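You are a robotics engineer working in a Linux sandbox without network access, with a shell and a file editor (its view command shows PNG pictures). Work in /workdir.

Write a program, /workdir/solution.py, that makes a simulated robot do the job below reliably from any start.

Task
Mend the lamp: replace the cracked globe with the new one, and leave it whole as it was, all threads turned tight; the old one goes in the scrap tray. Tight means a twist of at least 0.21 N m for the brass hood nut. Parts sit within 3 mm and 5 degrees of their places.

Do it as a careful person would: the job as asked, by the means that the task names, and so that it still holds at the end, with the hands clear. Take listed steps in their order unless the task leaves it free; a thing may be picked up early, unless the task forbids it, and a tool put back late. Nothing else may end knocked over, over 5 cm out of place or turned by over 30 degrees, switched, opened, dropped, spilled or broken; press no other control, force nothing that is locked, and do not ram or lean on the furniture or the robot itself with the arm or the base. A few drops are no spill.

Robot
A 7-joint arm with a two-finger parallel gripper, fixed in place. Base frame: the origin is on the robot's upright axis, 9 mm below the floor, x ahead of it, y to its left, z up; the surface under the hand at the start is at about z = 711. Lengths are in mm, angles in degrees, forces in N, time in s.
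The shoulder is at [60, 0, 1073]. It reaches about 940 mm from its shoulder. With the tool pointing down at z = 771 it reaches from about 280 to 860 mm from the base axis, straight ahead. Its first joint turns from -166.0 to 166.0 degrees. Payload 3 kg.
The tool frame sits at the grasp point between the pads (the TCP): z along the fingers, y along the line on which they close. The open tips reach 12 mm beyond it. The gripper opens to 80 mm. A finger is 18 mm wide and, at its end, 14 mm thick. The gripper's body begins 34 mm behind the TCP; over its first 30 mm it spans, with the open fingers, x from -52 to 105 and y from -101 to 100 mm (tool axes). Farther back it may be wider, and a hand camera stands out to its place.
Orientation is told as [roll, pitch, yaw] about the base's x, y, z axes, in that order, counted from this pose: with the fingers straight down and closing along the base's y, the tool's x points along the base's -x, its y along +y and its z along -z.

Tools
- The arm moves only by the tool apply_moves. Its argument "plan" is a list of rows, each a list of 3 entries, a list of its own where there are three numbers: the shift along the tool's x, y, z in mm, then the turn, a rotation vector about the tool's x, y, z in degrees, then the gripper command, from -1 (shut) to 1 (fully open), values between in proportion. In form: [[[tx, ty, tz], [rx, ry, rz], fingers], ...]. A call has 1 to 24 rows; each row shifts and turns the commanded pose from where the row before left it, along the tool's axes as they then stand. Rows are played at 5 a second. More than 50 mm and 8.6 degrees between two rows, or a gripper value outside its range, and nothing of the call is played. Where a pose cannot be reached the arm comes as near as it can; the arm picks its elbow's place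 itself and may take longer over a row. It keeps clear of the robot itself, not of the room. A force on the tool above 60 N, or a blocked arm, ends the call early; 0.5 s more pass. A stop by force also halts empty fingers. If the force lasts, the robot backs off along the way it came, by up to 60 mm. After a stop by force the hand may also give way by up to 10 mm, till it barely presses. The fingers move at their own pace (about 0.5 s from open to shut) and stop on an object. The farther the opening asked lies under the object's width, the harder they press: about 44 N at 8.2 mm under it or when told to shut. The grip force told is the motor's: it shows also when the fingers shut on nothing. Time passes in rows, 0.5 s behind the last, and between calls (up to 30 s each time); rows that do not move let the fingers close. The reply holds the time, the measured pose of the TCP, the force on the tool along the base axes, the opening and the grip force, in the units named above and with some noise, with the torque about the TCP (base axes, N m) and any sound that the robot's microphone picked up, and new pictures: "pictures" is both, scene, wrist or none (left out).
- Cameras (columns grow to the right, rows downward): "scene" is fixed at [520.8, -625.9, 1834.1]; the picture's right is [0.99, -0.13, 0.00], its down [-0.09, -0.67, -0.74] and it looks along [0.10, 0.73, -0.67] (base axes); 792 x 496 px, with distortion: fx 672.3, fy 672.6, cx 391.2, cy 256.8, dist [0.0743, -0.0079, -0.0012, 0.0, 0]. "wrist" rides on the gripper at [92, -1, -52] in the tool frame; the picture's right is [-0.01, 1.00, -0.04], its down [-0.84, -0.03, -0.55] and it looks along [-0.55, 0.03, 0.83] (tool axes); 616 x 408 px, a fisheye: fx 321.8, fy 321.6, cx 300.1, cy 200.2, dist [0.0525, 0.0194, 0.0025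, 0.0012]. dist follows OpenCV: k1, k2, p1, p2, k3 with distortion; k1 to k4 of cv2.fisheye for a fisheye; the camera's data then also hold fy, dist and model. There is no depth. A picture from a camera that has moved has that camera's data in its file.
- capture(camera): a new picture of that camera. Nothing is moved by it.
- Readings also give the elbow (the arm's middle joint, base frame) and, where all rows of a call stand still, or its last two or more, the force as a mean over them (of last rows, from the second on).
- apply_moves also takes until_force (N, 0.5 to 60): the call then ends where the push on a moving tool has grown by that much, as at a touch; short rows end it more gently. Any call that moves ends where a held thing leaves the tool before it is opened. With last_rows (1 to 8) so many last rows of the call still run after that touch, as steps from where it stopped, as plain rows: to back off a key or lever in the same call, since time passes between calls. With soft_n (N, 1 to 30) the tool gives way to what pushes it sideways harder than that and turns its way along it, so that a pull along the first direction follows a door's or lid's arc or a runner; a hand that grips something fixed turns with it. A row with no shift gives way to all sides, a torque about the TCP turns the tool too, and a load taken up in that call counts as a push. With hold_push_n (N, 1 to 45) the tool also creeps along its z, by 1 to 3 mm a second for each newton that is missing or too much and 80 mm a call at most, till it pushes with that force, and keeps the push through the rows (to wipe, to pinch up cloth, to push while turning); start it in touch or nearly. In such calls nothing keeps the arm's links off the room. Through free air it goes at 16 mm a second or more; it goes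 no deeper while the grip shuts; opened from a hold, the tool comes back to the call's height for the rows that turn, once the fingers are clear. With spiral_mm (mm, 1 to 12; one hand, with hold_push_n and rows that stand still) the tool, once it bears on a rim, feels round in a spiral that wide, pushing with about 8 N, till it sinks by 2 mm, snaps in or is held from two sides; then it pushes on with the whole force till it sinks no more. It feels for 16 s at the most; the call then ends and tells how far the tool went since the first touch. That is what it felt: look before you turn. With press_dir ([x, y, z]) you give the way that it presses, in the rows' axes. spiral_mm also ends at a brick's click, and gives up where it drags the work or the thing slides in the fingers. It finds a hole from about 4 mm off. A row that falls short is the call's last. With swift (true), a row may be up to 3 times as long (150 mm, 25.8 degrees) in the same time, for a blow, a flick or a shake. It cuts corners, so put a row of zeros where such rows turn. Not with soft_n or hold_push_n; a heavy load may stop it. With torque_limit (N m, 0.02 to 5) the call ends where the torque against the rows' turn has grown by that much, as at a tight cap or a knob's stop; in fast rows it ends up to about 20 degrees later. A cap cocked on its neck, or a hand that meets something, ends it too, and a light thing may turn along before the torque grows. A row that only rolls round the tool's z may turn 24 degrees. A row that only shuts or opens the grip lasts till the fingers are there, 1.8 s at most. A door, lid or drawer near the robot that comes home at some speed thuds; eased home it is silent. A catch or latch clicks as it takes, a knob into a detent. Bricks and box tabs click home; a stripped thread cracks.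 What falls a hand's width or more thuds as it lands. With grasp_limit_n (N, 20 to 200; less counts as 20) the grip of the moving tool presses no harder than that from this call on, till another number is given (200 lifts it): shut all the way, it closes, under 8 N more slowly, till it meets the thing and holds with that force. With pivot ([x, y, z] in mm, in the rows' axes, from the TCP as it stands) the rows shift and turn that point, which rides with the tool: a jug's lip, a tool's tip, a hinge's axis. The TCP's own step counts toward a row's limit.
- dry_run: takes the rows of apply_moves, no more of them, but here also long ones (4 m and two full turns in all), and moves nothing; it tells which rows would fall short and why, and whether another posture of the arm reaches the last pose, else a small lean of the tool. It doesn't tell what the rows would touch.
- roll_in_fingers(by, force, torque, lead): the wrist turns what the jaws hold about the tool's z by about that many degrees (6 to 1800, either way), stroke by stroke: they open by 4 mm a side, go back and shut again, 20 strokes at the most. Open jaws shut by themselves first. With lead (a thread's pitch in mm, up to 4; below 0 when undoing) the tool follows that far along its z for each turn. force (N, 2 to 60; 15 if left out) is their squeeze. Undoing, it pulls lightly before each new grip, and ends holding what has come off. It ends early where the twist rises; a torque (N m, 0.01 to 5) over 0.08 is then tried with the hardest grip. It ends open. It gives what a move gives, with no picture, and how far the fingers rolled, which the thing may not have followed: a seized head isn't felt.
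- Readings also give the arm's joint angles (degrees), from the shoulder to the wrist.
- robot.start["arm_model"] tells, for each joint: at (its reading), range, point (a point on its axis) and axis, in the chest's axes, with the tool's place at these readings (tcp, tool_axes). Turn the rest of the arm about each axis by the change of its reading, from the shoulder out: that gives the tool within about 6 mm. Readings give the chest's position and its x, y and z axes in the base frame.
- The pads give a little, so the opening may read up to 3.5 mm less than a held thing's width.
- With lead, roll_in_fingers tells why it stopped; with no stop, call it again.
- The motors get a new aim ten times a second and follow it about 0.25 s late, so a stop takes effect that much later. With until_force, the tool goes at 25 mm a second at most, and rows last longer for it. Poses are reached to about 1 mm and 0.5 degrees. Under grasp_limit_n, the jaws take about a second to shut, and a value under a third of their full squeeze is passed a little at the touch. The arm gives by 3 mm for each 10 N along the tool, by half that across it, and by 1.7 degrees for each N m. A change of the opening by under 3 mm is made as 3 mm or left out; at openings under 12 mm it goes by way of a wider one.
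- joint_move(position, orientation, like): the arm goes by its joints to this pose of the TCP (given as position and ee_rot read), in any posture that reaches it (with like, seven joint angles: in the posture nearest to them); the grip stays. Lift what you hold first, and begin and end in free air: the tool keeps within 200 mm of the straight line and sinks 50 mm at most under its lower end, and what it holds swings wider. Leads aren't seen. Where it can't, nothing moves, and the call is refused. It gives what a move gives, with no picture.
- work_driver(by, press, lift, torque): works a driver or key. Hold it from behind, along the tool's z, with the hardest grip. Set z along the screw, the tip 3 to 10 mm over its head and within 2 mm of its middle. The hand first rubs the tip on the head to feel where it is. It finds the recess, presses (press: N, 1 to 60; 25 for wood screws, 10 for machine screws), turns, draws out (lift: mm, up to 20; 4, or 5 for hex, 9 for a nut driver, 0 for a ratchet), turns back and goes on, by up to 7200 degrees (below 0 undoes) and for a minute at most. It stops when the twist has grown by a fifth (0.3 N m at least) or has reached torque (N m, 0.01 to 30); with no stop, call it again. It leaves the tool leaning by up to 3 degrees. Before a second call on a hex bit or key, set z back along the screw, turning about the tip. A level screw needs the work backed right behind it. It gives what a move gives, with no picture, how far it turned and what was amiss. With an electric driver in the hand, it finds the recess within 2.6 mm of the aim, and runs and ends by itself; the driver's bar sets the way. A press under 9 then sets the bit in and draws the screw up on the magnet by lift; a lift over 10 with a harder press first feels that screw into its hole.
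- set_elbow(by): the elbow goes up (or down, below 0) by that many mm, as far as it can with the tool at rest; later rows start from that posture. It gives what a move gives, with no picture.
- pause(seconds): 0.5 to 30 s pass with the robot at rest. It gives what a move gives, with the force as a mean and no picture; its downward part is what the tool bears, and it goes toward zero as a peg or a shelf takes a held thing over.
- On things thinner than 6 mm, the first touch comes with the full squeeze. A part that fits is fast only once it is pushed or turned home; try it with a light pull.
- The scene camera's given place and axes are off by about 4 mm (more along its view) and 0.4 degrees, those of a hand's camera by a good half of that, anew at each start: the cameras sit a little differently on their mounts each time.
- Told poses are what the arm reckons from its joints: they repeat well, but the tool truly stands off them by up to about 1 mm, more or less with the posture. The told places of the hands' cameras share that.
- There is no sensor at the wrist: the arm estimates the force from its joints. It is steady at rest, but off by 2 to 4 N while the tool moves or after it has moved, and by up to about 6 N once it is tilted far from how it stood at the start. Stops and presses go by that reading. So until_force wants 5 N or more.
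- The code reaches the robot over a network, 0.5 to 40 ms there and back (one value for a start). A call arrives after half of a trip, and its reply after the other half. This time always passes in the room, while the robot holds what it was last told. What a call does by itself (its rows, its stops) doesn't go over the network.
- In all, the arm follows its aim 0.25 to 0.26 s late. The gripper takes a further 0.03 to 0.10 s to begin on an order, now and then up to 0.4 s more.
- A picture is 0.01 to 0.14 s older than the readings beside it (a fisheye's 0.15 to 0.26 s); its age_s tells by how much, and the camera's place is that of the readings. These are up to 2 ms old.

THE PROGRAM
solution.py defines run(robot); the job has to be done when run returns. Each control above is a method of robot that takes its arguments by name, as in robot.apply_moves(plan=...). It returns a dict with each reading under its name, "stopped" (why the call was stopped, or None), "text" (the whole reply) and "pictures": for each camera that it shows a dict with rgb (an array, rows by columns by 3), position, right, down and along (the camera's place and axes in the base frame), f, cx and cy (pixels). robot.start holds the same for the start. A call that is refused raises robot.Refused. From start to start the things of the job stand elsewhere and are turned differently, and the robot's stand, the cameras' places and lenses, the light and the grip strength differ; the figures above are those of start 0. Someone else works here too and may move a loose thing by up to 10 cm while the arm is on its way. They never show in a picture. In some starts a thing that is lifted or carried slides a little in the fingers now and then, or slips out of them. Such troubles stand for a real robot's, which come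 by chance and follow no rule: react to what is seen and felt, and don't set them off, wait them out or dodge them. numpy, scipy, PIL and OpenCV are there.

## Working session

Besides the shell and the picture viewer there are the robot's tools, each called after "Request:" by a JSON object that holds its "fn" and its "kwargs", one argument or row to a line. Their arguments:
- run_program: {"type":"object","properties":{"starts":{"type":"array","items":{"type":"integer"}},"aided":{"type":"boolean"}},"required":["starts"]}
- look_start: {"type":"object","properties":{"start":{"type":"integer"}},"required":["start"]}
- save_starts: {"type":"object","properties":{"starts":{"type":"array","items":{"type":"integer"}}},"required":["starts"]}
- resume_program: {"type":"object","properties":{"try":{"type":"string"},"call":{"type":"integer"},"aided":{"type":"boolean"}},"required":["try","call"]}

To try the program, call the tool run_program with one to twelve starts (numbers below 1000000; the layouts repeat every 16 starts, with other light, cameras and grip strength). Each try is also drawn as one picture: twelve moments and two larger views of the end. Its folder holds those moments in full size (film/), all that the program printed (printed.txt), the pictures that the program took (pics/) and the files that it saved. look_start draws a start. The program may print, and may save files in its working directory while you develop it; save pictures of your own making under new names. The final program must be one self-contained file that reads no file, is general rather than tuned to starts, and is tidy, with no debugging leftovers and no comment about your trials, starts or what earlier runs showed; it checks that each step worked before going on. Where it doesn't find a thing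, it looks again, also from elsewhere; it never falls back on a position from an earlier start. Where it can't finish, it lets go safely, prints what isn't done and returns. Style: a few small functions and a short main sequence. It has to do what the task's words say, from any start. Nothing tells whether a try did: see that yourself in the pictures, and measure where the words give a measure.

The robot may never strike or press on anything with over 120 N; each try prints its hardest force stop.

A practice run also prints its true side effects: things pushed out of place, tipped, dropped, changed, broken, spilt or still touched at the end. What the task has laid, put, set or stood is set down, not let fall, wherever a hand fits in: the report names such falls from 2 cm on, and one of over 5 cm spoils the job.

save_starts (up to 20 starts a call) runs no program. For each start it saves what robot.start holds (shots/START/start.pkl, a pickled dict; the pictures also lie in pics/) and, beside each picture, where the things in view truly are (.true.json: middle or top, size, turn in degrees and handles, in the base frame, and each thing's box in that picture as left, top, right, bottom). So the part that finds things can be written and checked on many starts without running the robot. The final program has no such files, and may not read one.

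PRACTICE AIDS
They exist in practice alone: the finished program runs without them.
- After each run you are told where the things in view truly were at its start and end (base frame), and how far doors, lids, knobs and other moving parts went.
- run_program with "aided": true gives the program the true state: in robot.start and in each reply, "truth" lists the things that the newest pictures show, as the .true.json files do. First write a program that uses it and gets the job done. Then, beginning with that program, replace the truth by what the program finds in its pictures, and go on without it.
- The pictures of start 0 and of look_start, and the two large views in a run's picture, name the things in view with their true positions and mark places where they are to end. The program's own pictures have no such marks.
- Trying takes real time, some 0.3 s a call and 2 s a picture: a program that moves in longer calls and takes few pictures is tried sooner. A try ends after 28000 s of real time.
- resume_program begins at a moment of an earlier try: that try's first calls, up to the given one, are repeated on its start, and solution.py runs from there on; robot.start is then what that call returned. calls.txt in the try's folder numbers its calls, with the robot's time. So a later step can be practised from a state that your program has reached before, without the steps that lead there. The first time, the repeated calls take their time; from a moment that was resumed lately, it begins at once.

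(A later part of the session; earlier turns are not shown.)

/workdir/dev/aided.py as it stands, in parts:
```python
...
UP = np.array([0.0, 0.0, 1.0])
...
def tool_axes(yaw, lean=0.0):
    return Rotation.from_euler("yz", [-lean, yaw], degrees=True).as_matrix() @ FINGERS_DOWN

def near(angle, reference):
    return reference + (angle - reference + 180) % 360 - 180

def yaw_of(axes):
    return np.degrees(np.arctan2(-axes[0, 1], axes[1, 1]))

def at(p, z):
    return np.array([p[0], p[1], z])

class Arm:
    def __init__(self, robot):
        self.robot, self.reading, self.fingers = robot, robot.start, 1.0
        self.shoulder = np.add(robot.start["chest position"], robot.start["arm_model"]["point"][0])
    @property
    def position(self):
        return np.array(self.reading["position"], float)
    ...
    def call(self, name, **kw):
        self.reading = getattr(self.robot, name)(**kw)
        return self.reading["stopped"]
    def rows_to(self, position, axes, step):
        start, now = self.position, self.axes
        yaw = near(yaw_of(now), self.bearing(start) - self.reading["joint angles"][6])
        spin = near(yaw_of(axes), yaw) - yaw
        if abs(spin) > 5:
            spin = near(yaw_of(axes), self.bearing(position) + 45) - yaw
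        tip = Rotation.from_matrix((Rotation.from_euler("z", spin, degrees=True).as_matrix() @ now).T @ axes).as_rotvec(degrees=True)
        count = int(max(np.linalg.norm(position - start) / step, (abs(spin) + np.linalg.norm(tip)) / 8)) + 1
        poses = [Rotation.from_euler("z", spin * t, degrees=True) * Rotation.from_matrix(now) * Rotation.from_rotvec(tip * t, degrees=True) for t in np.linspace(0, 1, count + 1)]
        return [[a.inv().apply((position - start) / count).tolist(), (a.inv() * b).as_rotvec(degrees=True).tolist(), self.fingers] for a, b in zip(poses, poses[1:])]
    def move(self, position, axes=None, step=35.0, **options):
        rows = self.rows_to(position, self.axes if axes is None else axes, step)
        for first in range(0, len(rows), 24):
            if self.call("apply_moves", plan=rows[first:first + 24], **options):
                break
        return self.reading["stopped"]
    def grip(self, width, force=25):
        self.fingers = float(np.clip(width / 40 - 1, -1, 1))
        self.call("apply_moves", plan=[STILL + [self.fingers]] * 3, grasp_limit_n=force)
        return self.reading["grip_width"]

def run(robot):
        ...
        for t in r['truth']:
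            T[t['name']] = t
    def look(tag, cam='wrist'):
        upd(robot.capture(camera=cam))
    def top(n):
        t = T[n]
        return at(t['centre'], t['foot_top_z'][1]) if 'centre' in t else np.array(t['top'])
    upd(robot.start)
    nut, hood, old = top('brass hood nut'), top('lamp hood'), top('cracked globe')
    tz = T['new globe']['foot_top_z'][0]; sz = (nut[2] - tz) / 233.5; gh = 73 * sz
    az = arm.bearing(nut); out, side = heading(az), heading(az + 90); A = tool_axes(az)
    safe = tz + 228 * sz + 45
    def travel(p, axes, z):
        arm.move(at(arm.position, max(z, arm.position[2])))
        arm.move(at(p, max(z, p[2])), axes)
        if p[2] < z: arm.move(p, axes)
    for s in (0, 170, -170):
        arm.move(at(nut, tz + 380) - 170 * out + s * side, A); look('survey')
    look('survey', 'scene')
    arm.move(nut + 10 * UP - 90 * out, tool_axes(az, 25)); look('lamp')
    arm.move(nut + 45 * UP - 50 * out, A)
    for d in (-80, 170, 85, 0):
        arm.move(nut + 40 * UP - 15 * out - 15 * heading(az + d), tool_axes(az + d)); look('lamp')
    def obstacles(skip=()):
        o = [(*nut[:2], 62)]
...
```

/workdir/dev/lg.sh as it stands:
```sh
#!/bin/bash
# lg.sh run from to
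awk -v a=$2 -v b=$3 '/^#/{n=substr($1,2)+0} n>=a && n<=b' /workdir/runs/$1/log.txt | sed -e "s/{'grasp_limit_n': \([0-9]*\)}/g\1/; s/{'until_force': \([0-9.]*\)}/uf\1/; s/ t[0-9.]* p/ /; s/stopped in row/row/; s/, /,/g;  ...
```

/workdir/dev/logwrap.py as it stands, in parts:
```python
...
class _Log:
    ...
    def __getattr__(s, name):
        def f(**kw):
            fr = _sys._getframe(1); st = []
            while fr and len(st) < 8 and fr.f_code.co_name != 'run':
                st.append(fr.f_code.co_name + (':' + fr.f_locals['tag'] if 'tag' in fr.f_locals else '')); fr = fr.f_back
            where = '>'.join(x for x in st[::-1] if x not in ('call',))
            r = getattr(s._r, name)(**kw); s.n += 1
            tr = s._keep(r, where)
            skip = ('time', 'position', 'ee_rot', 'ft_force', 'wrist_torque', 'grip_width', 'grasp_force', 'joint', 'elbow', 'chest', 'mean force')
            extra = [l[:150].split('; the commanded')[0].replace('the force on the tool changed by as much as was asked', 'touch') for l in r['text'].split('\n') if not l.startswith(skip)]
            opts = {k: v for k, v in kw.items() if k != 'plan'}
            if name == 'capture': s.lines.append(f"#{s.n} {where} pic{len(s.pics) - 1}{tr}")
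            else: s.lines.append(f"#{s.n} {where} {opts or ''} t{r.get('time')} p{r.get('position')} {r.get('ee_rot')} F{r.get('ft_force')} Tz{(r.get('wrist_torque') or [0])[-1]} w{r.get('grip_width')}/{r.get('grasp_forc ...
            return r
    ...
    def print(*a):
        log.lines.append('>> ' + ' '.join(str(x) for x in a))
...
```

```bash
cd /workdir && for r in runs/011*; do echo $r $(grep ">>" $r/log.txt | sed 's/>> //; s/brass hood //; s/lamp //; s/cracked //; s/LANDED [a-z]* at/->/; s/DROP/|/'); done; python3 dev/slides.py runs/011* | grep -v "MOVED\|w 80\|w 79"; grep -h "lead" runs/011_start{12,14,11}/log.txt | sed 's/{[^}]*}//; s/F\[[^]]*\]//' | cut -c1-330
```

```text
runs/011_start11 | nut 96 169 245 -> [-85. 16. 0.] tilt 0 | hood 128 207 246 -> [-117. -63. 0.] tilt 0 | globe 65 181 279 -> [-183. -102. -672.] tilt 90
runs/011_start12 | nut 129 205 290 -> [-113. -56. 0.] tilt 0 | hood 94 153 289 -> [-1246. -178. -780.] tilt 0 | globe 150 188 286 -> [-210. -74. -11.] tilt 90
runs/011_start13 | nut 150 134 196 -> [-107. 107. 0.] tilt 0 | hood 117 140 291 -> [-152. 52. 0.] tilt 0 | globe 100 210 341 -> [-274. -110. -12.] tilt 90
runs/011_start14 | nut 59 209 280 -> [-100. -141. -6.] tilt 86 | hood 29 140 279 -> [ 1. 1. 251.] tilt 1 | globe 100 161 324 -> [ 0. 0. 129.] tilt 0
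runs/011_start24 | nut 143 204 267 -> [-134. -60. 0.] tilt 0 | hood 98 197 267 -> [-303. -33. 0.] tilt 180 | globe 150 196 205 -> [-280. 138. -10.] tilt 90
runs/011_start4 | nut 76 168 280 -> [-214. 6. 0.] tilt 180 | hood 150 134 172 -> [-121. 102. 0.] tilt 0 | globe 149 197 324 -> [-137. -42. 0.] tilt 0
runs/011_start7 | nut 36 216 257 -> [-182. -159. -5.] tilt 86 | hood 150 230 143 -> [-103. -94. 0.] tilt 0 | globe 150 152 259 -> [-143. 70. 0.] tilt 0
runs/011_start9 | nut 61 169 280 -> [-164. 5. 0.] tilt 180 | hood 128 166 279 -> [-135. 29. -3.] tilt 10 | globe 75 133 324 -> [-355. 457. -9.] tilt 90
== runs/011_start11
== runs/011_start12
== runs/011_start13
== runs/011_start14
  # 77 t 296.8 held 4.0 cracked globe off [ -0.8   0.3 -38.6] -> [  -0.6    0.6 -157.4] tilt 0 w 50.8 31.1 
== runs/011_start24
== runs/011_start4
== runs/011_start7
== runs/011_start9
#22   t98.7 p[712.8, -18.8, 1030.9] [-0.1, -0.3, -143.4]  Tz-0.01 w40.8/0.0 ['fingers rolled: -940.0', 'strokes: 6'] q[-32, 24, 35, 96, -15, 64, -208] |brass hood nut ([713, -20, 1026], 134, 0)
#23   t174.8 p[713.1, -18.7, 1034.3] [0.7, 0.3, -163.7]  Tz0.14 w40.8/0.1 ['fingers rolled: -880.0', 'strokes: 6'] q[-24, 21, 26, 97, -11, 63, -191] |brass hood nut ([713, -20, 1028], -64, 0)
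#24   t243.2 p[712.5, -18.8, 1035.7] [0.0, 0.7, -165.8]  Tz0.11 w40.3/0.0 ['fingers rolled: -720.0', 'strokes: 5'] q[-22, 21, 24, 97, -9, 62, -190] |brass hood nut ([713, -20, 1028], -62, 0)
#25   t313.3 p[712.8, -18.6, 1036.5] [-0.2, 0.0, 109.3]  Tz-0.05 w39.8/0.1 ['fingers rolled: -456.0', 'strokes: 7'] q[-12, 20, 12, 97, -4, 63, -107] |brass hood nut ([713, -20, 1028], 129, 0)
#26   t353.6 p[712.5, -19.2, 1037.3] [0.0, 0.1, 61.9]  Tz0.18 w39.5/0.0 ['fingers rolled: -132.0', 'strokes: 5', 'stopped: the twist at the wrist rose to the torque asked for'] q[-17, 20, 18, 96, -7, 63, -59]
#22   t95.6 p[394.7, -557.1, 1044.2] [-0.4, -0.6, 161.5]  Tz-0.06 w38.1/0.0 ['fingers rolled: -940.0', 'strokes: 6'] q[-95, 25, 43, 95, -18, 67, -209] |lamp hood ([395, -557, 1012], -120, 0) |brass hood nut ([395, -557, 1037], 90, 0) |cracked globe ([395, -557, 966], -120, 0)
#23   t168.8 p[394.8, -556.8, 1047.6] [0.7, -0.8, 141.7]  Tz-0.12 w38.1/0.2 ['fingers rolled: -880.0', 'strokes: 6'] q[-65, 19, 7, 96, -3, 65, -198] |brass hood nut ([395, -557, 1040], -110, 0)
#24   t226.9 p[395.1, -557.0, 1053.9] [0.6, -0.6, 132.1]  Tz-0.14 w24.1/23.6 ['fingers rolled: -710.0', 'strokes: 5', 'stopped: it has come off its thread and is still held'] q[-58, 18, 0, 95, 0, 66, -190] |brass hood nut ([395, -557, 1047], -119, 0)
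#22   t96.5 p[546.0, 563.7, 879.7] [0.0, 0.8, -101.2]  Tz0.01 w35.4/0.1 ['fingers rolled: -930.0', 'strokes: 6'] q[21, 56, 41, 74, -37, 62, -192] |brass hood nut ([546, 565, 872], -34, 0)
#23   t166.5 p[546.0, 564.2, 882.4] [-0.4, 1.0, -101.5]  Tz0.03 w34.6/0.0 ['fingers rolled: -720.0', 'strokes: 7'] q[20, 56, 42, 74, -37, 63, -192] |lamp hood ([546, 564, 852], -37, 0) |brass hood nut ([546, 565, 873], 59, 0) |cracked globe ([546, 564, 813], -37, 0)
#24   t238.9 p[546.1, 564.5, 884.6] [-0.8, 0.7, -101.8]  Tz0.06 w34.6/0.0 ['fingers rolled: -900.0', 'strokes: 6'] q[20, 56, 42, 73, -37, 64, -192] |brass hood nut ([546, 565, 875], -121, 0)
#25   t296.3 p[545.9, 563.6, 890.7] [-0.8, 0.1, -102.1]  Tz-0.08 w21.4/22.6 ['fingers rolled: -720.0', 'strokes: 5', 'stopped: it has come off its thread and is still held'] q[21, 55, 42, 73, -37, 65, -191] |brass hood nut ([545, 564, 882], -121, 1)
```

```bash
cd /workdir && dev/lg.sh 011_start12 26 31 330 | sed 's/{[^}]*}//'; dev/lg.sh 011_start14 52 56 250 | sed 's/q\[[^]]*\]//'; python3 - <<'EOF'
s=open('dev/aided.py').read()
head=s[:s.index("    for s in (0, 170, -170):")]
body='''    arm.move(at(nut, tz + 380) - 100 * out, A); arm.move(nut + 45 * UP, A); look('lamp')
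    def stroke(by, rise, **kw):
        n = int(abs(by) / 15)
        arm.call('apply_moves', plan=[[[0, 0, -rise / n], [0, 0, by / n], arm.fingers]] * n, **kw) if rise == 0 else arm.call('apply_moves', plan=[[[0, 0, -rise / 24], [0, 0, by / 24], arm.fingers]] * 24, **kw)
    z = hood[2] + 14.5; W = 40
    arm.grip(W, 200)
    for k in range(14):
        arm.move(at(nut, z), tool_axes(az - 70), step=10); arm.grip(0, 200)
        stroke(-200, 200 / 360); z += 200 / 360
        if k >= 6:
            arm.move(at(nut, z + 3), step=1)
            if arm.reading['ft_force'][2] > -4 and arm.position[2] > z + 2:
                arm.move(at(nut, z + 8), step=1, until_force=8); look('off?')
                if arm.position[2] > z + 7: break
            arm.move(at(nut, z), step=1)
        arm.grip(W, 200)
    arm.move(at(nut, z + 30), step=5); arm.move(at(nut, z + 30), A); look('off')
    print('strokes', k + 1)
    arm.move(at(nut, z + 15) + 1.0 * side); arm.move(at(nut, z - 4) + 1.0 * side, step=1.5, until_force=7); arm.grip(W, 200); look('on')
    z = arm.position[2] - 1
    for k in range(14):
        arm.move(at(nut, z), tool_axes(az + 130), step=10); arm.grip(0, 25)
        stroke(200, -200 / 360, torque_limit=0.45); z = max(z - 200 / 360, hood[2] + 14.5)
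        arm.grip(W, 200)
    arm.move(nut + 50 * UP)
'''
open('solution.py','w').write(head+body+open('dev/logwrap.py').read())
EOF
```

```text
#26   [712.5,-19.2,1037.3] [0.0,0.1,61.9] F[0.6,-1.2,0.3] Tz0.18 w39.5/0.0 ['fingers rolled: -132.0','strokes: 5','stopped: the twist at the wrist rose to the torque asked for'] q[-17,20,18,96,-7,63,-59]
#27 move  [713.0,-19.4,1067.8] [0.0,0.1,61.9] F[-0.5,-0.2,-0.1] Tz-0.01 w24.7/62.9  q[-17,19,18,93,-6,67,-59] |nut ([713,-20,1057],129,0)
#28 move  [712.7,-19.4,1067.4] [0.0,-0.1,-1.8] F[-0.9,1.7,-0.6] Tz0.0 w24.7/63.2  q[-11,18,10,94,-3,67,2] |nut ([713,-21,1057],65,0)
#29   [712.5,-19.4,1067.0] [0.0,-0.1,-1.6] F[-0.8,1.6,-1.0] Tz-0.03 w24.7/63.4 ['out of reach,approached as far as the arm can: row 1'] q[-11,18,10,94,-3,67,2] |nut ([713,-21,1056],65,0)
#30 drop>move  [712.5,-19.4,1067.0] [0.0,-0.1,-1.6] F[-1.1,1.6,-0.8] Tz0.0 w24.7/63.2  q[-11,18,10,94,-3,67,2] |nut ([713,-21,1057],65,0)
#31 drop>move  [713.2,-20.2,1067.1] [0.0,-0.1,-2.1] F[-1.1,1.6,-0.8] Tz0.06 w24.7/62.5  q[-11,18,10,94,-3,67,2] |nut ([714,-22,1056],65,0)
#52 look:held hood pic18
#53 drop>move  [394.8,-556.5,1077.4] [0.2,0.1,-58.6] F[-0.8,1.0,-2.7] Tz-0.25 w32.9/30.4   |hood ([395,-557,1064],-120,0)
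#54 drop>move  [395.6,-556.8,1078.7] [-0.1,0.4,-59.2] F[0.3,0.6,-1.5] Tz-0.11 w32.9/30.9   |hood ([396,-557,1065],-121,1)
#55 drop>look:held hood pic19
#56 drop  [399.8,-528.2,1076.6] [-0.1,-0.3,-59.1] F[0.5,0.6,-1.6] Tz0.04 w80.1/0.1 ['heard: thud']  |hood ([315,-435,821],116,152)
>> DROP hood 29 140 279
```

Request:
{"fn": "run_program", "kwargs": {
  "starts": [11,12,8],
  "aided": true
}}

```text
start 11: the program ran to its end; ended at 494 s after 173 calls; force stops 2, the hardest at 63 N; side effects: none; picture: runs/012_start11/film.png
truly, at the start (base frame, mm): new globe middle [614.0, 319.0, 703.0], turned -35.0 degrees; lamp hood middle [546.0, 565.0, 852.0], turned -38.0 degrees; brass hood nut middle [546.0, 565.0, 872.0], turned -38.0 degrees; cracked globe middle [546.0, 565.0, 813.0], turned -38.0 degrees; scrap tray top [343.0, 676.0, 674.0], turned -53.0 degrees
truly, at the end (base frame, mm): new globe middle [614.0, 319.0, 703.0], turned -35.0 degrees; lamp hood middle [546.0, 565.0, 852.0], turned -35.0 degrees; brass hood nut middle [546.0, 565.0, 872.0], turned -29.0 degrees; cracked globe middle [546.0, 564.0, 813.0], turned -36.0 degrees; scrap tray top [343.0, 676.0, 674.0], turned -53.0 degrees; scrap tray middle [343.0, 676.0, 686.0], turned -53.0 degrees; leaflet middle [872.0, 603.0, 792.0], turned -34.0 degrees
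['>> strokes 14'] real 504

start 12: the program ran to its end; ended at 411 s after 161 calls; force stops 6, the hardest at 65 N; side effects: none; picture: runs/012_start12/film.png
truly, at the start (base frame, mm): new globe middle [581.0, -158.0, 816.0], turned 88.0 degrees; lamp hood middle [713.0, -20.0, 999.0], turned -85.0 degrees; brass hood nut middle [713.0, -20.0, 1023.0], turned -85.0 degrees; cracked globe middle [713.0, -20.0, 952.0], turned -85.0 degrees; scrap tray top [695.0, 342.0, 781.0], turned -45.0 degrees
truly, at the end (base frame, mm): new globe middle [581.0, -158.0, 816.0], turned 88.0 degrees; lamp hood middle [713.0, -20.0, 999.0], turned -85.0 degrees; brass hood nut middle [713.0, -20.0, 1023.0], turned -85.0 degrees; cracked globe middle [713.0, -20.0, 952.0], turned -85.0 degrees; scrap tray top [695.0, 342.0, 781.0], turned -45.0 degrees; leaflet middle [998.0, -216.0, 909.0], turned -92.0 degrees
['>> strokes 14'] real 414

start 8: the program ran to its end; ended at 376 s after 136 calls; force stops 2, the hardest at 62 N; side effects: none; picture: runs/012_start8/film.png
truly, at the start (base frame, mm): new globe middle [476.0, 528.0, 683.0], turned -24.0 degrees; lamp hood middle [384.0, 376.0, 849.0], turned -44.0 degrees; brass hood nut middle [384.0, 376.0, 871.0], turned -44.0 degrees; cracked globe middle [384.0, 376.0, 806.0], turned -44.0 degrees; scrap tray top [302.0, 611.0, 651.0], turned -73.0 degrees
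truly, at the end (base frame, mm): new globe middle [476.0, 528.0, 683.0], turned -24.0 degrees; lamp hood middle [384.0, 376.0, 849.0], turned -44.0 degrees; brass hood nut middle [384.0, 376.0, 871.0], turned -45.0 degrees; cracked globe middle [384.0, 376.0, 806.0], turned -44.0 degrees; scrap tray top [302.0, 611.0, 651.0], turned -73.0 degrees; scrap tray middle [302.0, 611.0, 664.0], turned -73.0 degrees; leaflet middle [753.0, 290.0, 782.0], turned -49.0 degrees
['>> strokes 10'] real 355
```

```bash
cd /workdir && f(){ grep -v " grip " runs/$1/log.txt | awk -v a=$2 -v b=$3 '/^#/{n=substr($1,2)+0} n>=a && n<=b' | sed -e "s/q\[[^]]*\]//; s/, /,/g; s/brass hood //; s/'stops so far[^']*'//; s/the force on the tool//; s/(the readings.*'\]//" | cut -c1-170; }; f 012_start8 5 11;  f 012_start8 29 66; echo; f 012_start11 5 19
```

```text
#5 move  t7.3 p[384.4,376.8,876.4] [-0.2,0.2,-21.0] F[-0.8,-0.5,0.5] Tz0.07 w40.0/0.0  
#7 stroke  t13.9 p[381.8,375.9,876.7] [-0.1,-0.1,179.6] F[-7.0,-3.0,2.2] Tz0.02 w23.5/32.9   |nut ([384,376,871],156,0)
#9 move  t21.4 p[386.2,376.7,875.9] [-0.2,0.0,-6.2] F[1.0,0.5,0.5] Tz0.04 w40.5/0.1  
#10 move  t22.4 p[386.6,376.2,876.4] [-0.1,0.0,-21.5] F[-1.0,1.8,0.3] Tz0.02 w40.5/0.1  
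#29 move  t81.0 p[384.7,376.7,877.5] [-0.1,-0.2,-5.6] F[0.1,0.4,0.8] Tz-0.05 w39.8/0.0 [] 
#30 move  t82.0 p[385.8,376.6,877.7] [-0.1,0.0,-20.8] F[0.3,1.6,-0.8] Tz0.08 w39.8/0.1 [] 
#32 stroke  t88.6 p[380.2,376.1,877.9] [0.0,-0.2,179.8] F[-15.2,-4.5,4.5] Tz-0.06 w23.2/33.1 []  |nut ([384,376,874],-71,0)
#34 move  t96.1 p[388.7,376.0,880.0] [0.0,0.0,-6.1] F[-0.1,0.1,0.2] Tz-0.04 w40.2/0.1 [] 
#35 move  t97.0 p[389.1,376.1,879.8] [0.0,0.0,-21.4] F[-1.1,0.9,0.1] Tz-0.08 w40.2/0.1 [] 
#37 stroke  t103.7 p[381.3,376.0,879.6] [0.2,-0.2,179.1] F[-21.2,-3.8,3.6] Tz-0.06 w23.5/33.1 []  |nut ([384,376,874],112,0)
#38 move  t105.2 p[381.9,375.9,879.8] [0.4,-0.4,179.1] F[-22.9,-2.7,-4.9] Tz-0.07 w23.2/33.2 []  |nut ([384,376,874],109,0)
#39 move  t106.3 p[383.9,375.9,880.2] [0.2,-0.5,179.0] F[-24.1,-1.5,-4.8] Tz-0.09 w23.5/33.0 []  |nut ([384,376,874],108,0)
#41 move  t113.4 p[393.1,376.8,885.1] [0.1,-0.7,-6.2] F[0.4,0.2,1.1] Tz-0.04 w40.5/0.1 []  |nut ([384,376,874],-25,0)
#42 move  t114.3 p[393.4,376.4,885.3] [0.4,-0.7,-21.4] F[0.3,0.9,0.6] Tz0.01 w40.5/0.1 [] 
#44 stroke  t121.2 p[374.1,376.0,884.4] [0.4,-0.4,179.3] F[-50.3,-4.6,10.8] Tz-0.15 w24.0/33.1 []  |nut ([384,376,874],-180,0)
#45 move  t122.3 p[373.7,376.1,884.4] [0.4,-0.6,179.5] F[-6.4,-3.1,3.3] Tz-0.1 w23.8/32.6 [,'stopped in row 3:  passed its limit at 62 N   |nut ([384,376,874],-178,0)
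#46 move {'until_force': 8} t123.9 p[373.6,376.0,884.4] [0.3,-0.7,179.8] F[-2.8,-0.9,3.0] Tz-0.11 w23.8/33.3 [,'stopped in row 5: touch'] 
#47 look:off? pic3
#48 move  t126.6 p[373.7,376.0,884.4] [0.5,-1.0,-179.9] F[-33.7,-9.8,21.0] Tz-0.18 w23.8/32.8 [] 
#50 move  t134.1 p[394.0,376.4,877.4] [0.1,-0.5,-6.3] F[-0.6,0.8,0.8] Tz-0.04 w39.8/0.1 [] 
#51 move  t135.0 p[394.8,376.3,877.5] [0.1,-0.5,-21.9] F[-1.5,1.0,0.8] Tz0.01 w39.8/0.1 [] 
#53 stroke  t141.7 p[385.5,375.9,876.2] [0.4,0.0,179.0] F[-28.3,-4.7,5.3] Tz-0.03 w23.8/32.8 []  |nut ([384,376,875],57,0)
#54 move  t144.0 p[385.5,375.9,876.2] [0.5,-0.1,178.8] F[-17.1,2.4,-15.6] Tz-0.06 w23.8/32.8 [] 
#55 move  t145.7 p[385.5,375.9,876.2] [0.5,-0.1,178.7] F[-10.5,5.3,-28.2] Tz-0.05 w23.8/33.3 [] 
#57 move  t152.8 p[389.0,376.5,895.6] [0.8,-0.3,-6.1] F[0.5,0.9,1.9] Tz-0.12 w39.8/0.0 []  |nut ([384,376,875],52,0)
#58 move  t153.7 p[388.8,376.8,895.6] [0.8,-0.3,-21.4] F[-1.6,0.6,0.9] Tz-0.1 w39.8/0.0 [] 
#60 stroke  t160.3 p[388.7,376.5,895.8] [-0.9,0.4,179.1] F[-0.9,0.0,0.7] Tz-0.05 w0.0/25.8 []  |nut ([384,376,875],58,0)
#61 move  t163.3 p[388.6,376.6,895.2] [-0.8,1.0,178.7] F[6.1,-2.2,21.8] Tz-0.04 w0.0/25.5 [] 
#62 move {'until_force': 8} t164.9 p[388.7,376.4,895.5] [-0.9,1.1,178.7] F[-1.9,-0.1,3.5] Tz-0.09 w0.0/26.2 [,'stopped in row 6: touch'] 
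#63 look:off? pic4
#64 move  t166.2 p[384.5,376.0,911.6] [-1.0,1.2,178.6] F[-1.4,0.3,0.2] Tz-0.13 w0.0/25.8 [] 
#65 move  t170.2 p[384.4,376.4,912.1] [0.0,0.1,49.2] F[-1.4,-0.3,1.1] Tz-0.18 w0.0/25.9 [] 
#66 look:off pic5
>> strokes 10

#5 move  t8.7 p[545.7,564.9,878.8] [0.2,-0.2,-21.3] F[0.4,-0.9,-1.1] Tz-0.08 w40.0/0.0  
#7 stroke  t15.4 p[546.5,564.4,878.9] [0.1,0.1,179.2] F[0.4,-5.2,-0.2] Tz-0.08 w21.0/57.7   |lamp hood ([546,565,852],-37,0) |nut ([546,565,872],158,0) |cracked globe ([5
#9 move  t22.1 p[545.8,564.9,878.9] [0.1,0.0,-12.8] F[-1.3,0.0,0.0] Tz0.07 w40.0/0.0  
#10 move  t22.8 p[546.0,564.8,878.7] [0.1,0.0,-20.9] F[0.3,-0.9,-1.4] Tz0.04 w40.0/0.1  
#12 stroke  t29.6 p[546.7,564.3,879.0] [0.1,0.2,179.6] F[-0.5,-4.1,-0.2] Tz0.03 w22.1/57.8   |nut ([546,565,873],-2,0)
#14 move  t36.3 p[546.4,565.1,879.1] [0.0,0.3,-5.6] F[-0.9,1.4,-2.5] Tz-0.05 w40.0/0.0  
#15 move  t37.2 p[546.3,565.2,878.9] [0.1,0.3,-20.7] F[1.3,0.2,0.3] Tz0.04 w40.0/0.1  
#17 stroke  t44.0 p[546.1,564.2,879.5] [0.0,0.0,179.3] F[-0.9,-2.4,-0.3] Tz0.04 w21.1/58.0   |nut ([546,565,873],-162,0)
#19 move  t50.9 p[546.6,565.0,879.1] [0.4,0.3,-6.0] F[-1.1,-0.3,-2.4] Tz-0.01 w40.2/0.1  
```

```bash
cd /workdir && python3 - <<'EOF'
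s=open('dev/aided.py').read()
s=s.replace('''robot.start["arm_model"]["point"][0])
''','''robot.start["arm_model"]["point"][0])
        self.aim, self.aim_axes = self.position, self.axes
''')
s=s.replace("start, now = self.position, self.axes","start, now = self.aim, self.aim_axes")
s=s.replace('''        rows = self.rows_to(position, self.axes if axes is None else axes, step)
''','''        axes = self.aim_axes if axes is None else axes
        rows = self.rows_to(position, axes, step)
        self.aim, self.aim_axes = position, axes
''')
s=s.replace('''        self.reading = getattr(self.robot, name)(**kw)
''','''        self.reading = getattr(self.robot, name)(**kw)
        if self.reading["stopped"] or "out of reach" in self.reading["text"]:
            self.aim, self.aim_axes = self.position, self.axes
''')
open('dev/aided.py','w').write(s)
head=s[:s.index("    for s in (0, 170, -170):")]
body='''    arm.move(at(nut, tz + 380) - 100 * out, A); arm.move(nut + 45 * UP, A); look('lamp')
    def roll(by, **kw):
        n = int(abs(by) / 20) + 1
        arm.aim_axes = arm.aim_axes @ Rotation.from_euler('z', by, degrees=True).as_matrix()
        return arm.call('apply_moves', plan=[[[0, 0, 0], [0, 0, by / n], arm.fingers]] * n, **kw)
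    def roll_to(d): roll(near(yaw_of(arm.aim_axes), az + 45) - az - d)
    z = hood[2] + 14.5; W = 40
    arm.grip(W, 200); arm.move(at(nut, z), step=10)
    for k in range(14):
        roll_to(-60); arm.grip(0, 200)
        roll(-200); z += 200 / 360
        arm.move(at(nut, z + 3.5), step=2)
        if arm.position[2] > z + 2.2:
            arm.move(at(nut, z + 6), step=2)
            if arm.position[2] > z + 4.7: break
        arm.move(at(nut, z)); arm.grip(W, 200)
    arm.move(at(nut, z + 30), step=5); roll_to(0); look('off')
    print('strokes', k + 1)
    roll_to(140); arm.move(at(nut, z + 15) + 1.5 * side); arm.move(at(nut, z - 4) + 1.5 * side, step=1.5, until_force=7); look('on')
    arm.move(at(nut, z - 2), step=1)
    for k in range(14):
        roll_to(140); arm.grip(0, 20)
        if roll(200, torque_limit=0.4): break
        z = max(z - 200 / 360, hood[2] + 14.5)
        if k < 2: arm.move(at(nut, z + 3.5), step=2)
        arm.move(at(nut, z)); arm.grip(W, 200)
    arm.grip(W, 200); arm.move(nut + 50 * UP)
'''
open('solution.py','w').write(head+body+open('dev/logwrap.py').read())
EOF
```

```text
(no output)
```

Request:
{"fn": "run_program", "kwargs": {
  "starts": [11,12,8],
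  "aided": true
}}

```text
start 11: the program ran to its end; ended at 271 s after 146 calls; force stops 0; side effects: none; picture: runs/013_start11/film.png
truly, at the start (base frame, mm): new globe middle [614.0, 319.0, 703.0], turned -35.0 degrees; lamp hood middle [546.0, 565.0, 852.0], turned -38.0 degrees; brass hood nut middle [546.0, 565.0, 872.0], turned -38.0 degrees; cracked globe middle [546.0, 565.0, 813.0], turned -38.0 degrees; scrap tray top [343.0, 676.0, 674.0], turned -53.0 degrees
truly, at the end (base frame, mm): new globe middle [614.0, 319.0, 703.0], turned -35.0 degrees; lamp hood middle [545.0, 564.0, 852.0], turned -37.0 degrees; brass hood nut middle [546.0, 565.0, 872.0], turned -174.0 degrees; cracked globe middle [545.0, 564.0, 813.0], turned -38.0 degrees; scrap tray top [343.0, 676.0, 674.0], turned -53.0 degrees; scrap tray middle [343.0, 676.0, 686.0], turned -53.0 degrees; leaflet middle [872.0, 603.0, 792.0], turned -34.0 degrees
['>> strokes 10'] real 273

start 12: the program ran to its end; ended at 220 s after 124 calls; force stops 0; side effects: none; picture: runs/013_start12/film.png
truly, at the start (base frame, mm): new globe middle [581.0, -158.0, 816.0], turned 88.0 degrees; lamp hood middle [713.0, -20.0, 999.0], turned -85.0 degrees; brass hood nut middle [713.0, -20.0, 1023.0], turned -85.0 degrees; cracked globe middle [713.0, -20.0, 952.0], turned -85.0 degrees; scrap tray top [695.0, 342.0, 781.0], turned -45.0 degrees
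truly, at the end (base frame, mm): new globe middle [581.0, -158.0, 816.0], turned 88.0 degrees; lamp hood middle [713.0, -20.0, 999.0], turned -85.0 degrees; brass hood nut middle [713.0, -20.0, 1023.0], turned 99.0 degrees; cracked globe middle [713.0, -20.0, 952.0], turned -85.0 degrees; scrap tray top [695.0, 342.0, 781.0], turned -45.0 degrees; leaflet middle [998.0, -216.0, 909.0], turned -92.0 degrees
['>> strokes 10'] real 194

start 8: the program ran to its end; ended at 259 s after 146 calls; force stops 0; side effects: none; picture: runs/013_start8/film.png
truly, at the start (base frame, mm): new globe middle [476.0, 528.0, 683.0], turned -24.0 degrees; lamp hood middle [384.0, 376.0, 849.0], turned -44.0 degrees; brass hood nut middle [384.0, 376.0, 871.0], turned -44.0 degrees; cracked globe middle [384.0, 376.0, 806.0], turned -44.0 degrees; scrap tray top [302.0, 611.0, 651.0], turned -73.0 degrees
truly, at the end (base frame, mm): new globe middle [476.0, 528.0, 683.0], turned -24.0 degrees; lamp hood middle [384.0, 376.0, 849.0], turned -44.0 degrees; brass hood nut middle [384.0, 376.0, 871.0], turned 96.0 degrees; cracked globe middle [384.0, 376.0, 806.0], turned -44.0 degrees; scrap tray top [302.0, 611.0, 651.0], turned -73.0 degrees; scrap tray middle [302.0, 611.0, 664.0], turned -73.0 degrees; leaflet middle [753.0, 290.0, 782.0], turned -49.0 degrees
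['>> strokes 10'] real 280
```

```bash
cd /workdir; f(){ grep -v " grip " runs/$1/log.txt | grep -v roll_to | awk -v a=$2 -v b=$3 '/^#/{n=substr($1,2)+0} n>=a && n<=b' | sed -e "s/q\[[^]]*\]//; s/, /,/g; s/brass hood //; s/ t[0-9.]* p/ /; s/|lamp hood ([^)]*)//; s/|cracked globe ([^)]*)//; s/{[^}]*}//" | cut -c1-190; }; f 013_start12 51 82; f 013_start12 117 125;  f 013_start8 115 146 | grep roll; f 013_start11 115 146 | grep roll
```

```text
#51 move  [712.0,-17.9,1033.6] [0.4,-0.1,138.2] F[-1.0,3.9,-5.2] Tz-0.19 w25.0/63.6  
#52 move  [712.0,-17.9,1033.6] [0.3,-0.1,138.2] F[0.6,5.1,-0.3] Tz-0.16 w25.0/63.2  
#56 roll  [711.7,-17.9,1033.9] [-0.1,0.1,138.2] F[-3.0,3.1,0.9] Tz-0.1 w25.5/62.8   |nut ([713,-20,1028],-84,0)
#57 move  [711.7,-17.9,1034.0] [-0.2,0.0,138.2] F[-0.3,3.3,-6.4] Tz-0.06 w25.5/62.6  
#58 move  [711.7,-17.9,1033.9] [-0.2,0.0,138.2] F[-2.7,2.9,0.9] Tz-0.09 w25.5/62.8  
#62 roll  [712.2,-18.7,1033.9] [-0.2,-0.2,138.4] F[-3.0,2.9,0.8] Tz0.13 w24.7/62.9   |nut ([713,-21,1029],118,0)
#63 move  [712.6,-18.9,1037.4] [-0.2,-0.2,138.1] F[-1.4,2.4,-0.2] Tz-0.03 w24.7/63.1   |nut ([713,-21,1032],118,0)
#64 move  [713.0,-20.2,1040.4] [-0.2,-0.1,137.9] F[-0.8,0.0,-0.3] Tz0.03 w24.7/62.9   |nut ([714,-22,1035],117,0)
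#65 move  [712.8,-19.9,1064.7] [-0.2,-0.1,138.0] F[0.0,0.7,-0.7] Tz-0.22 w24.7/63.4   |nut ([714,-22,1060],118,0)
#67 look:off pic3
>> strokes 10
#69 move  [713.0,-18.8,1049.5] [0.1,-0.1,138.2] F[0.0,1.0,0.9] Tz0.03 w24.7/62.6   |nut ([714,-21,1044],118,0)
#70 move  [712.2,-18.1,1033.8] [0.1,-0.2,138.2] F[-2.6,2.0,6.9] Tz0.24 w24.7/62.4   |nut ([713,-20,1028],117,0)
#71 look:on pic4
#72 move  [712.2,-18.1,1033.8] [0.1,-0.2,138.2] F[-3.6,3.5,5.0] Tz0.22 w24.7/62.9   |nut ([713,-20,1028],118,0)
#75 roll  [713.1,-19.4,1033.1] [0.1,-0.3,-62.0] F[3.7,2.9,1.7] Tz0.16 w25.0/21.6   |nut ([713,-20,1028],-83,0)
#76 move  [713.1,-19.4,1033.1] [0.1,-0.2,-62.0] F[6.1,2.6,-6.7] Tz0.16 w25.0/21.5  
#77 move  [713.1,-19.4,1033.1] [0.1,-0.2,-62.0] F[4.7,2.5,-1.6] Tz0.16 w25.0/21.4  
#81 roll  [712.5,-18.4,1032.4] [0.2,0.0,-62.1] F[0.9,4.6,-0.3] Tz-0.14 w26.0/17.9   |nut ([713,-20,1027],79,0)
#82 move  [712.5,-18.4,1032.4] [0.2,0.1,-62.1] F[1.9,4.8,-5.3] Tz-0.14 w26.0/18.0   |nut ([713,-20,1027],78,0)
#117 roll  [712.8,-18.4,1028.7] [-0.2,0.1,-62.3] F[-0.1,5.2,0.0] Tz-0.06 w26.0/18.3   |nut ([713,-20,1023],121,0)
#118 move  [712.8,-18.4,1028.7] [-0.2,0.1,-62.2] F[-0.8,5.3,0.1] Tz-0.1 w26.0/18.4  
#122 roll  [712.6,-20.3,1029.0] [0.0,-0.2,80.1] F[-1.0,-1.3,0.5] Tz0.02 w25.2/15.8 ['stopped in row 4: the torque grew by the amount asked']  |nut ([713,-20,1023],99,0)
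#124 move  [712.9,-19.3,1081.5] [0.0,-0.2,80.1] F[-0.2,0.9,-0.4] Tz-0.03 w40.0/0.1  
#117 roll  [381.1,376.2,877.0] [-0.1,0.2,-11.0] F[-6.7,1.8,1.0] Tz-0.04 w24.5/19.3   |nut ([384,376,871],163,0)
#122 roll  [383.7,375.7,876.6] [0.0,0.1,-10.7] F[-3.0,0.4,0.9] Tz0.07 w23.8/18.0   |nut ([384,376,871],96,0)
#127 roll  [384.7,375.4,876.4] [0.0,-0.1,-10.7] F[-1.8,0.8,0.8] Tz0.01 w23.8/19.7  
#132 roll  [384.3,375.6,876.1] [0.0,-0.2,-10.5] F[-0.7,1.5,1.2] Tz0.06 w23.8/17.0  
#137 roll  [384.1,375.7,876.1] [0.0,0.0,-10.7] F[-0.4,0.9,1.7] Tz0.06 w23.8/17.2  
#142 roll  [384.6,375.5,876.2] [0.0,0.0,-10.7] F[-1.7,0.2,0.7] Tz0.05 w23.8/17.0  
#117 roll  [546.0,564.4,878.9] [0.0,-0.2,-11.1] F[-4.4,-5.5,-1.0] Tz0.05 w21.8/16.7   |nut ([546,565,873],-174,0)
#122 roll  [545.9,564.6,877.9] [-0.1,-0.1,-10.9] F[-4.2,-5.4,-0.2] Tz0.0 w22.7/16.4   |nut ([546,565,872],-13,0)
#127 roll  [546.9,564.3,877.8] [0.0,-0.2,-10.8] F[1.3,-2.9,-0.4] Tz0.1 w21.9/16.7   |nut ([546,565,872],-174,0)
#132 roll  [546.8,564.2,877.5] [-0.1,-0.1,-11.0] F[1.6,-3.3,-0.7] Tz0.19 w21.8/15.9    |nut ([546,565,872],-172,0) 
#137 roll  [546.1,564.4,877.6] [0.0,-0.2,-10.9] F[-0.4,-2.5,-1.4] Tz-0.01 w21.8/16.4   |nut ([546,565,872],-174,0)
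#142 roll  [546.6,564.2,877.4] [0.0,-0.2,-10.9] F[0.8,-4.4,0.0] Tz-0.01 w21.9/16.2    
```

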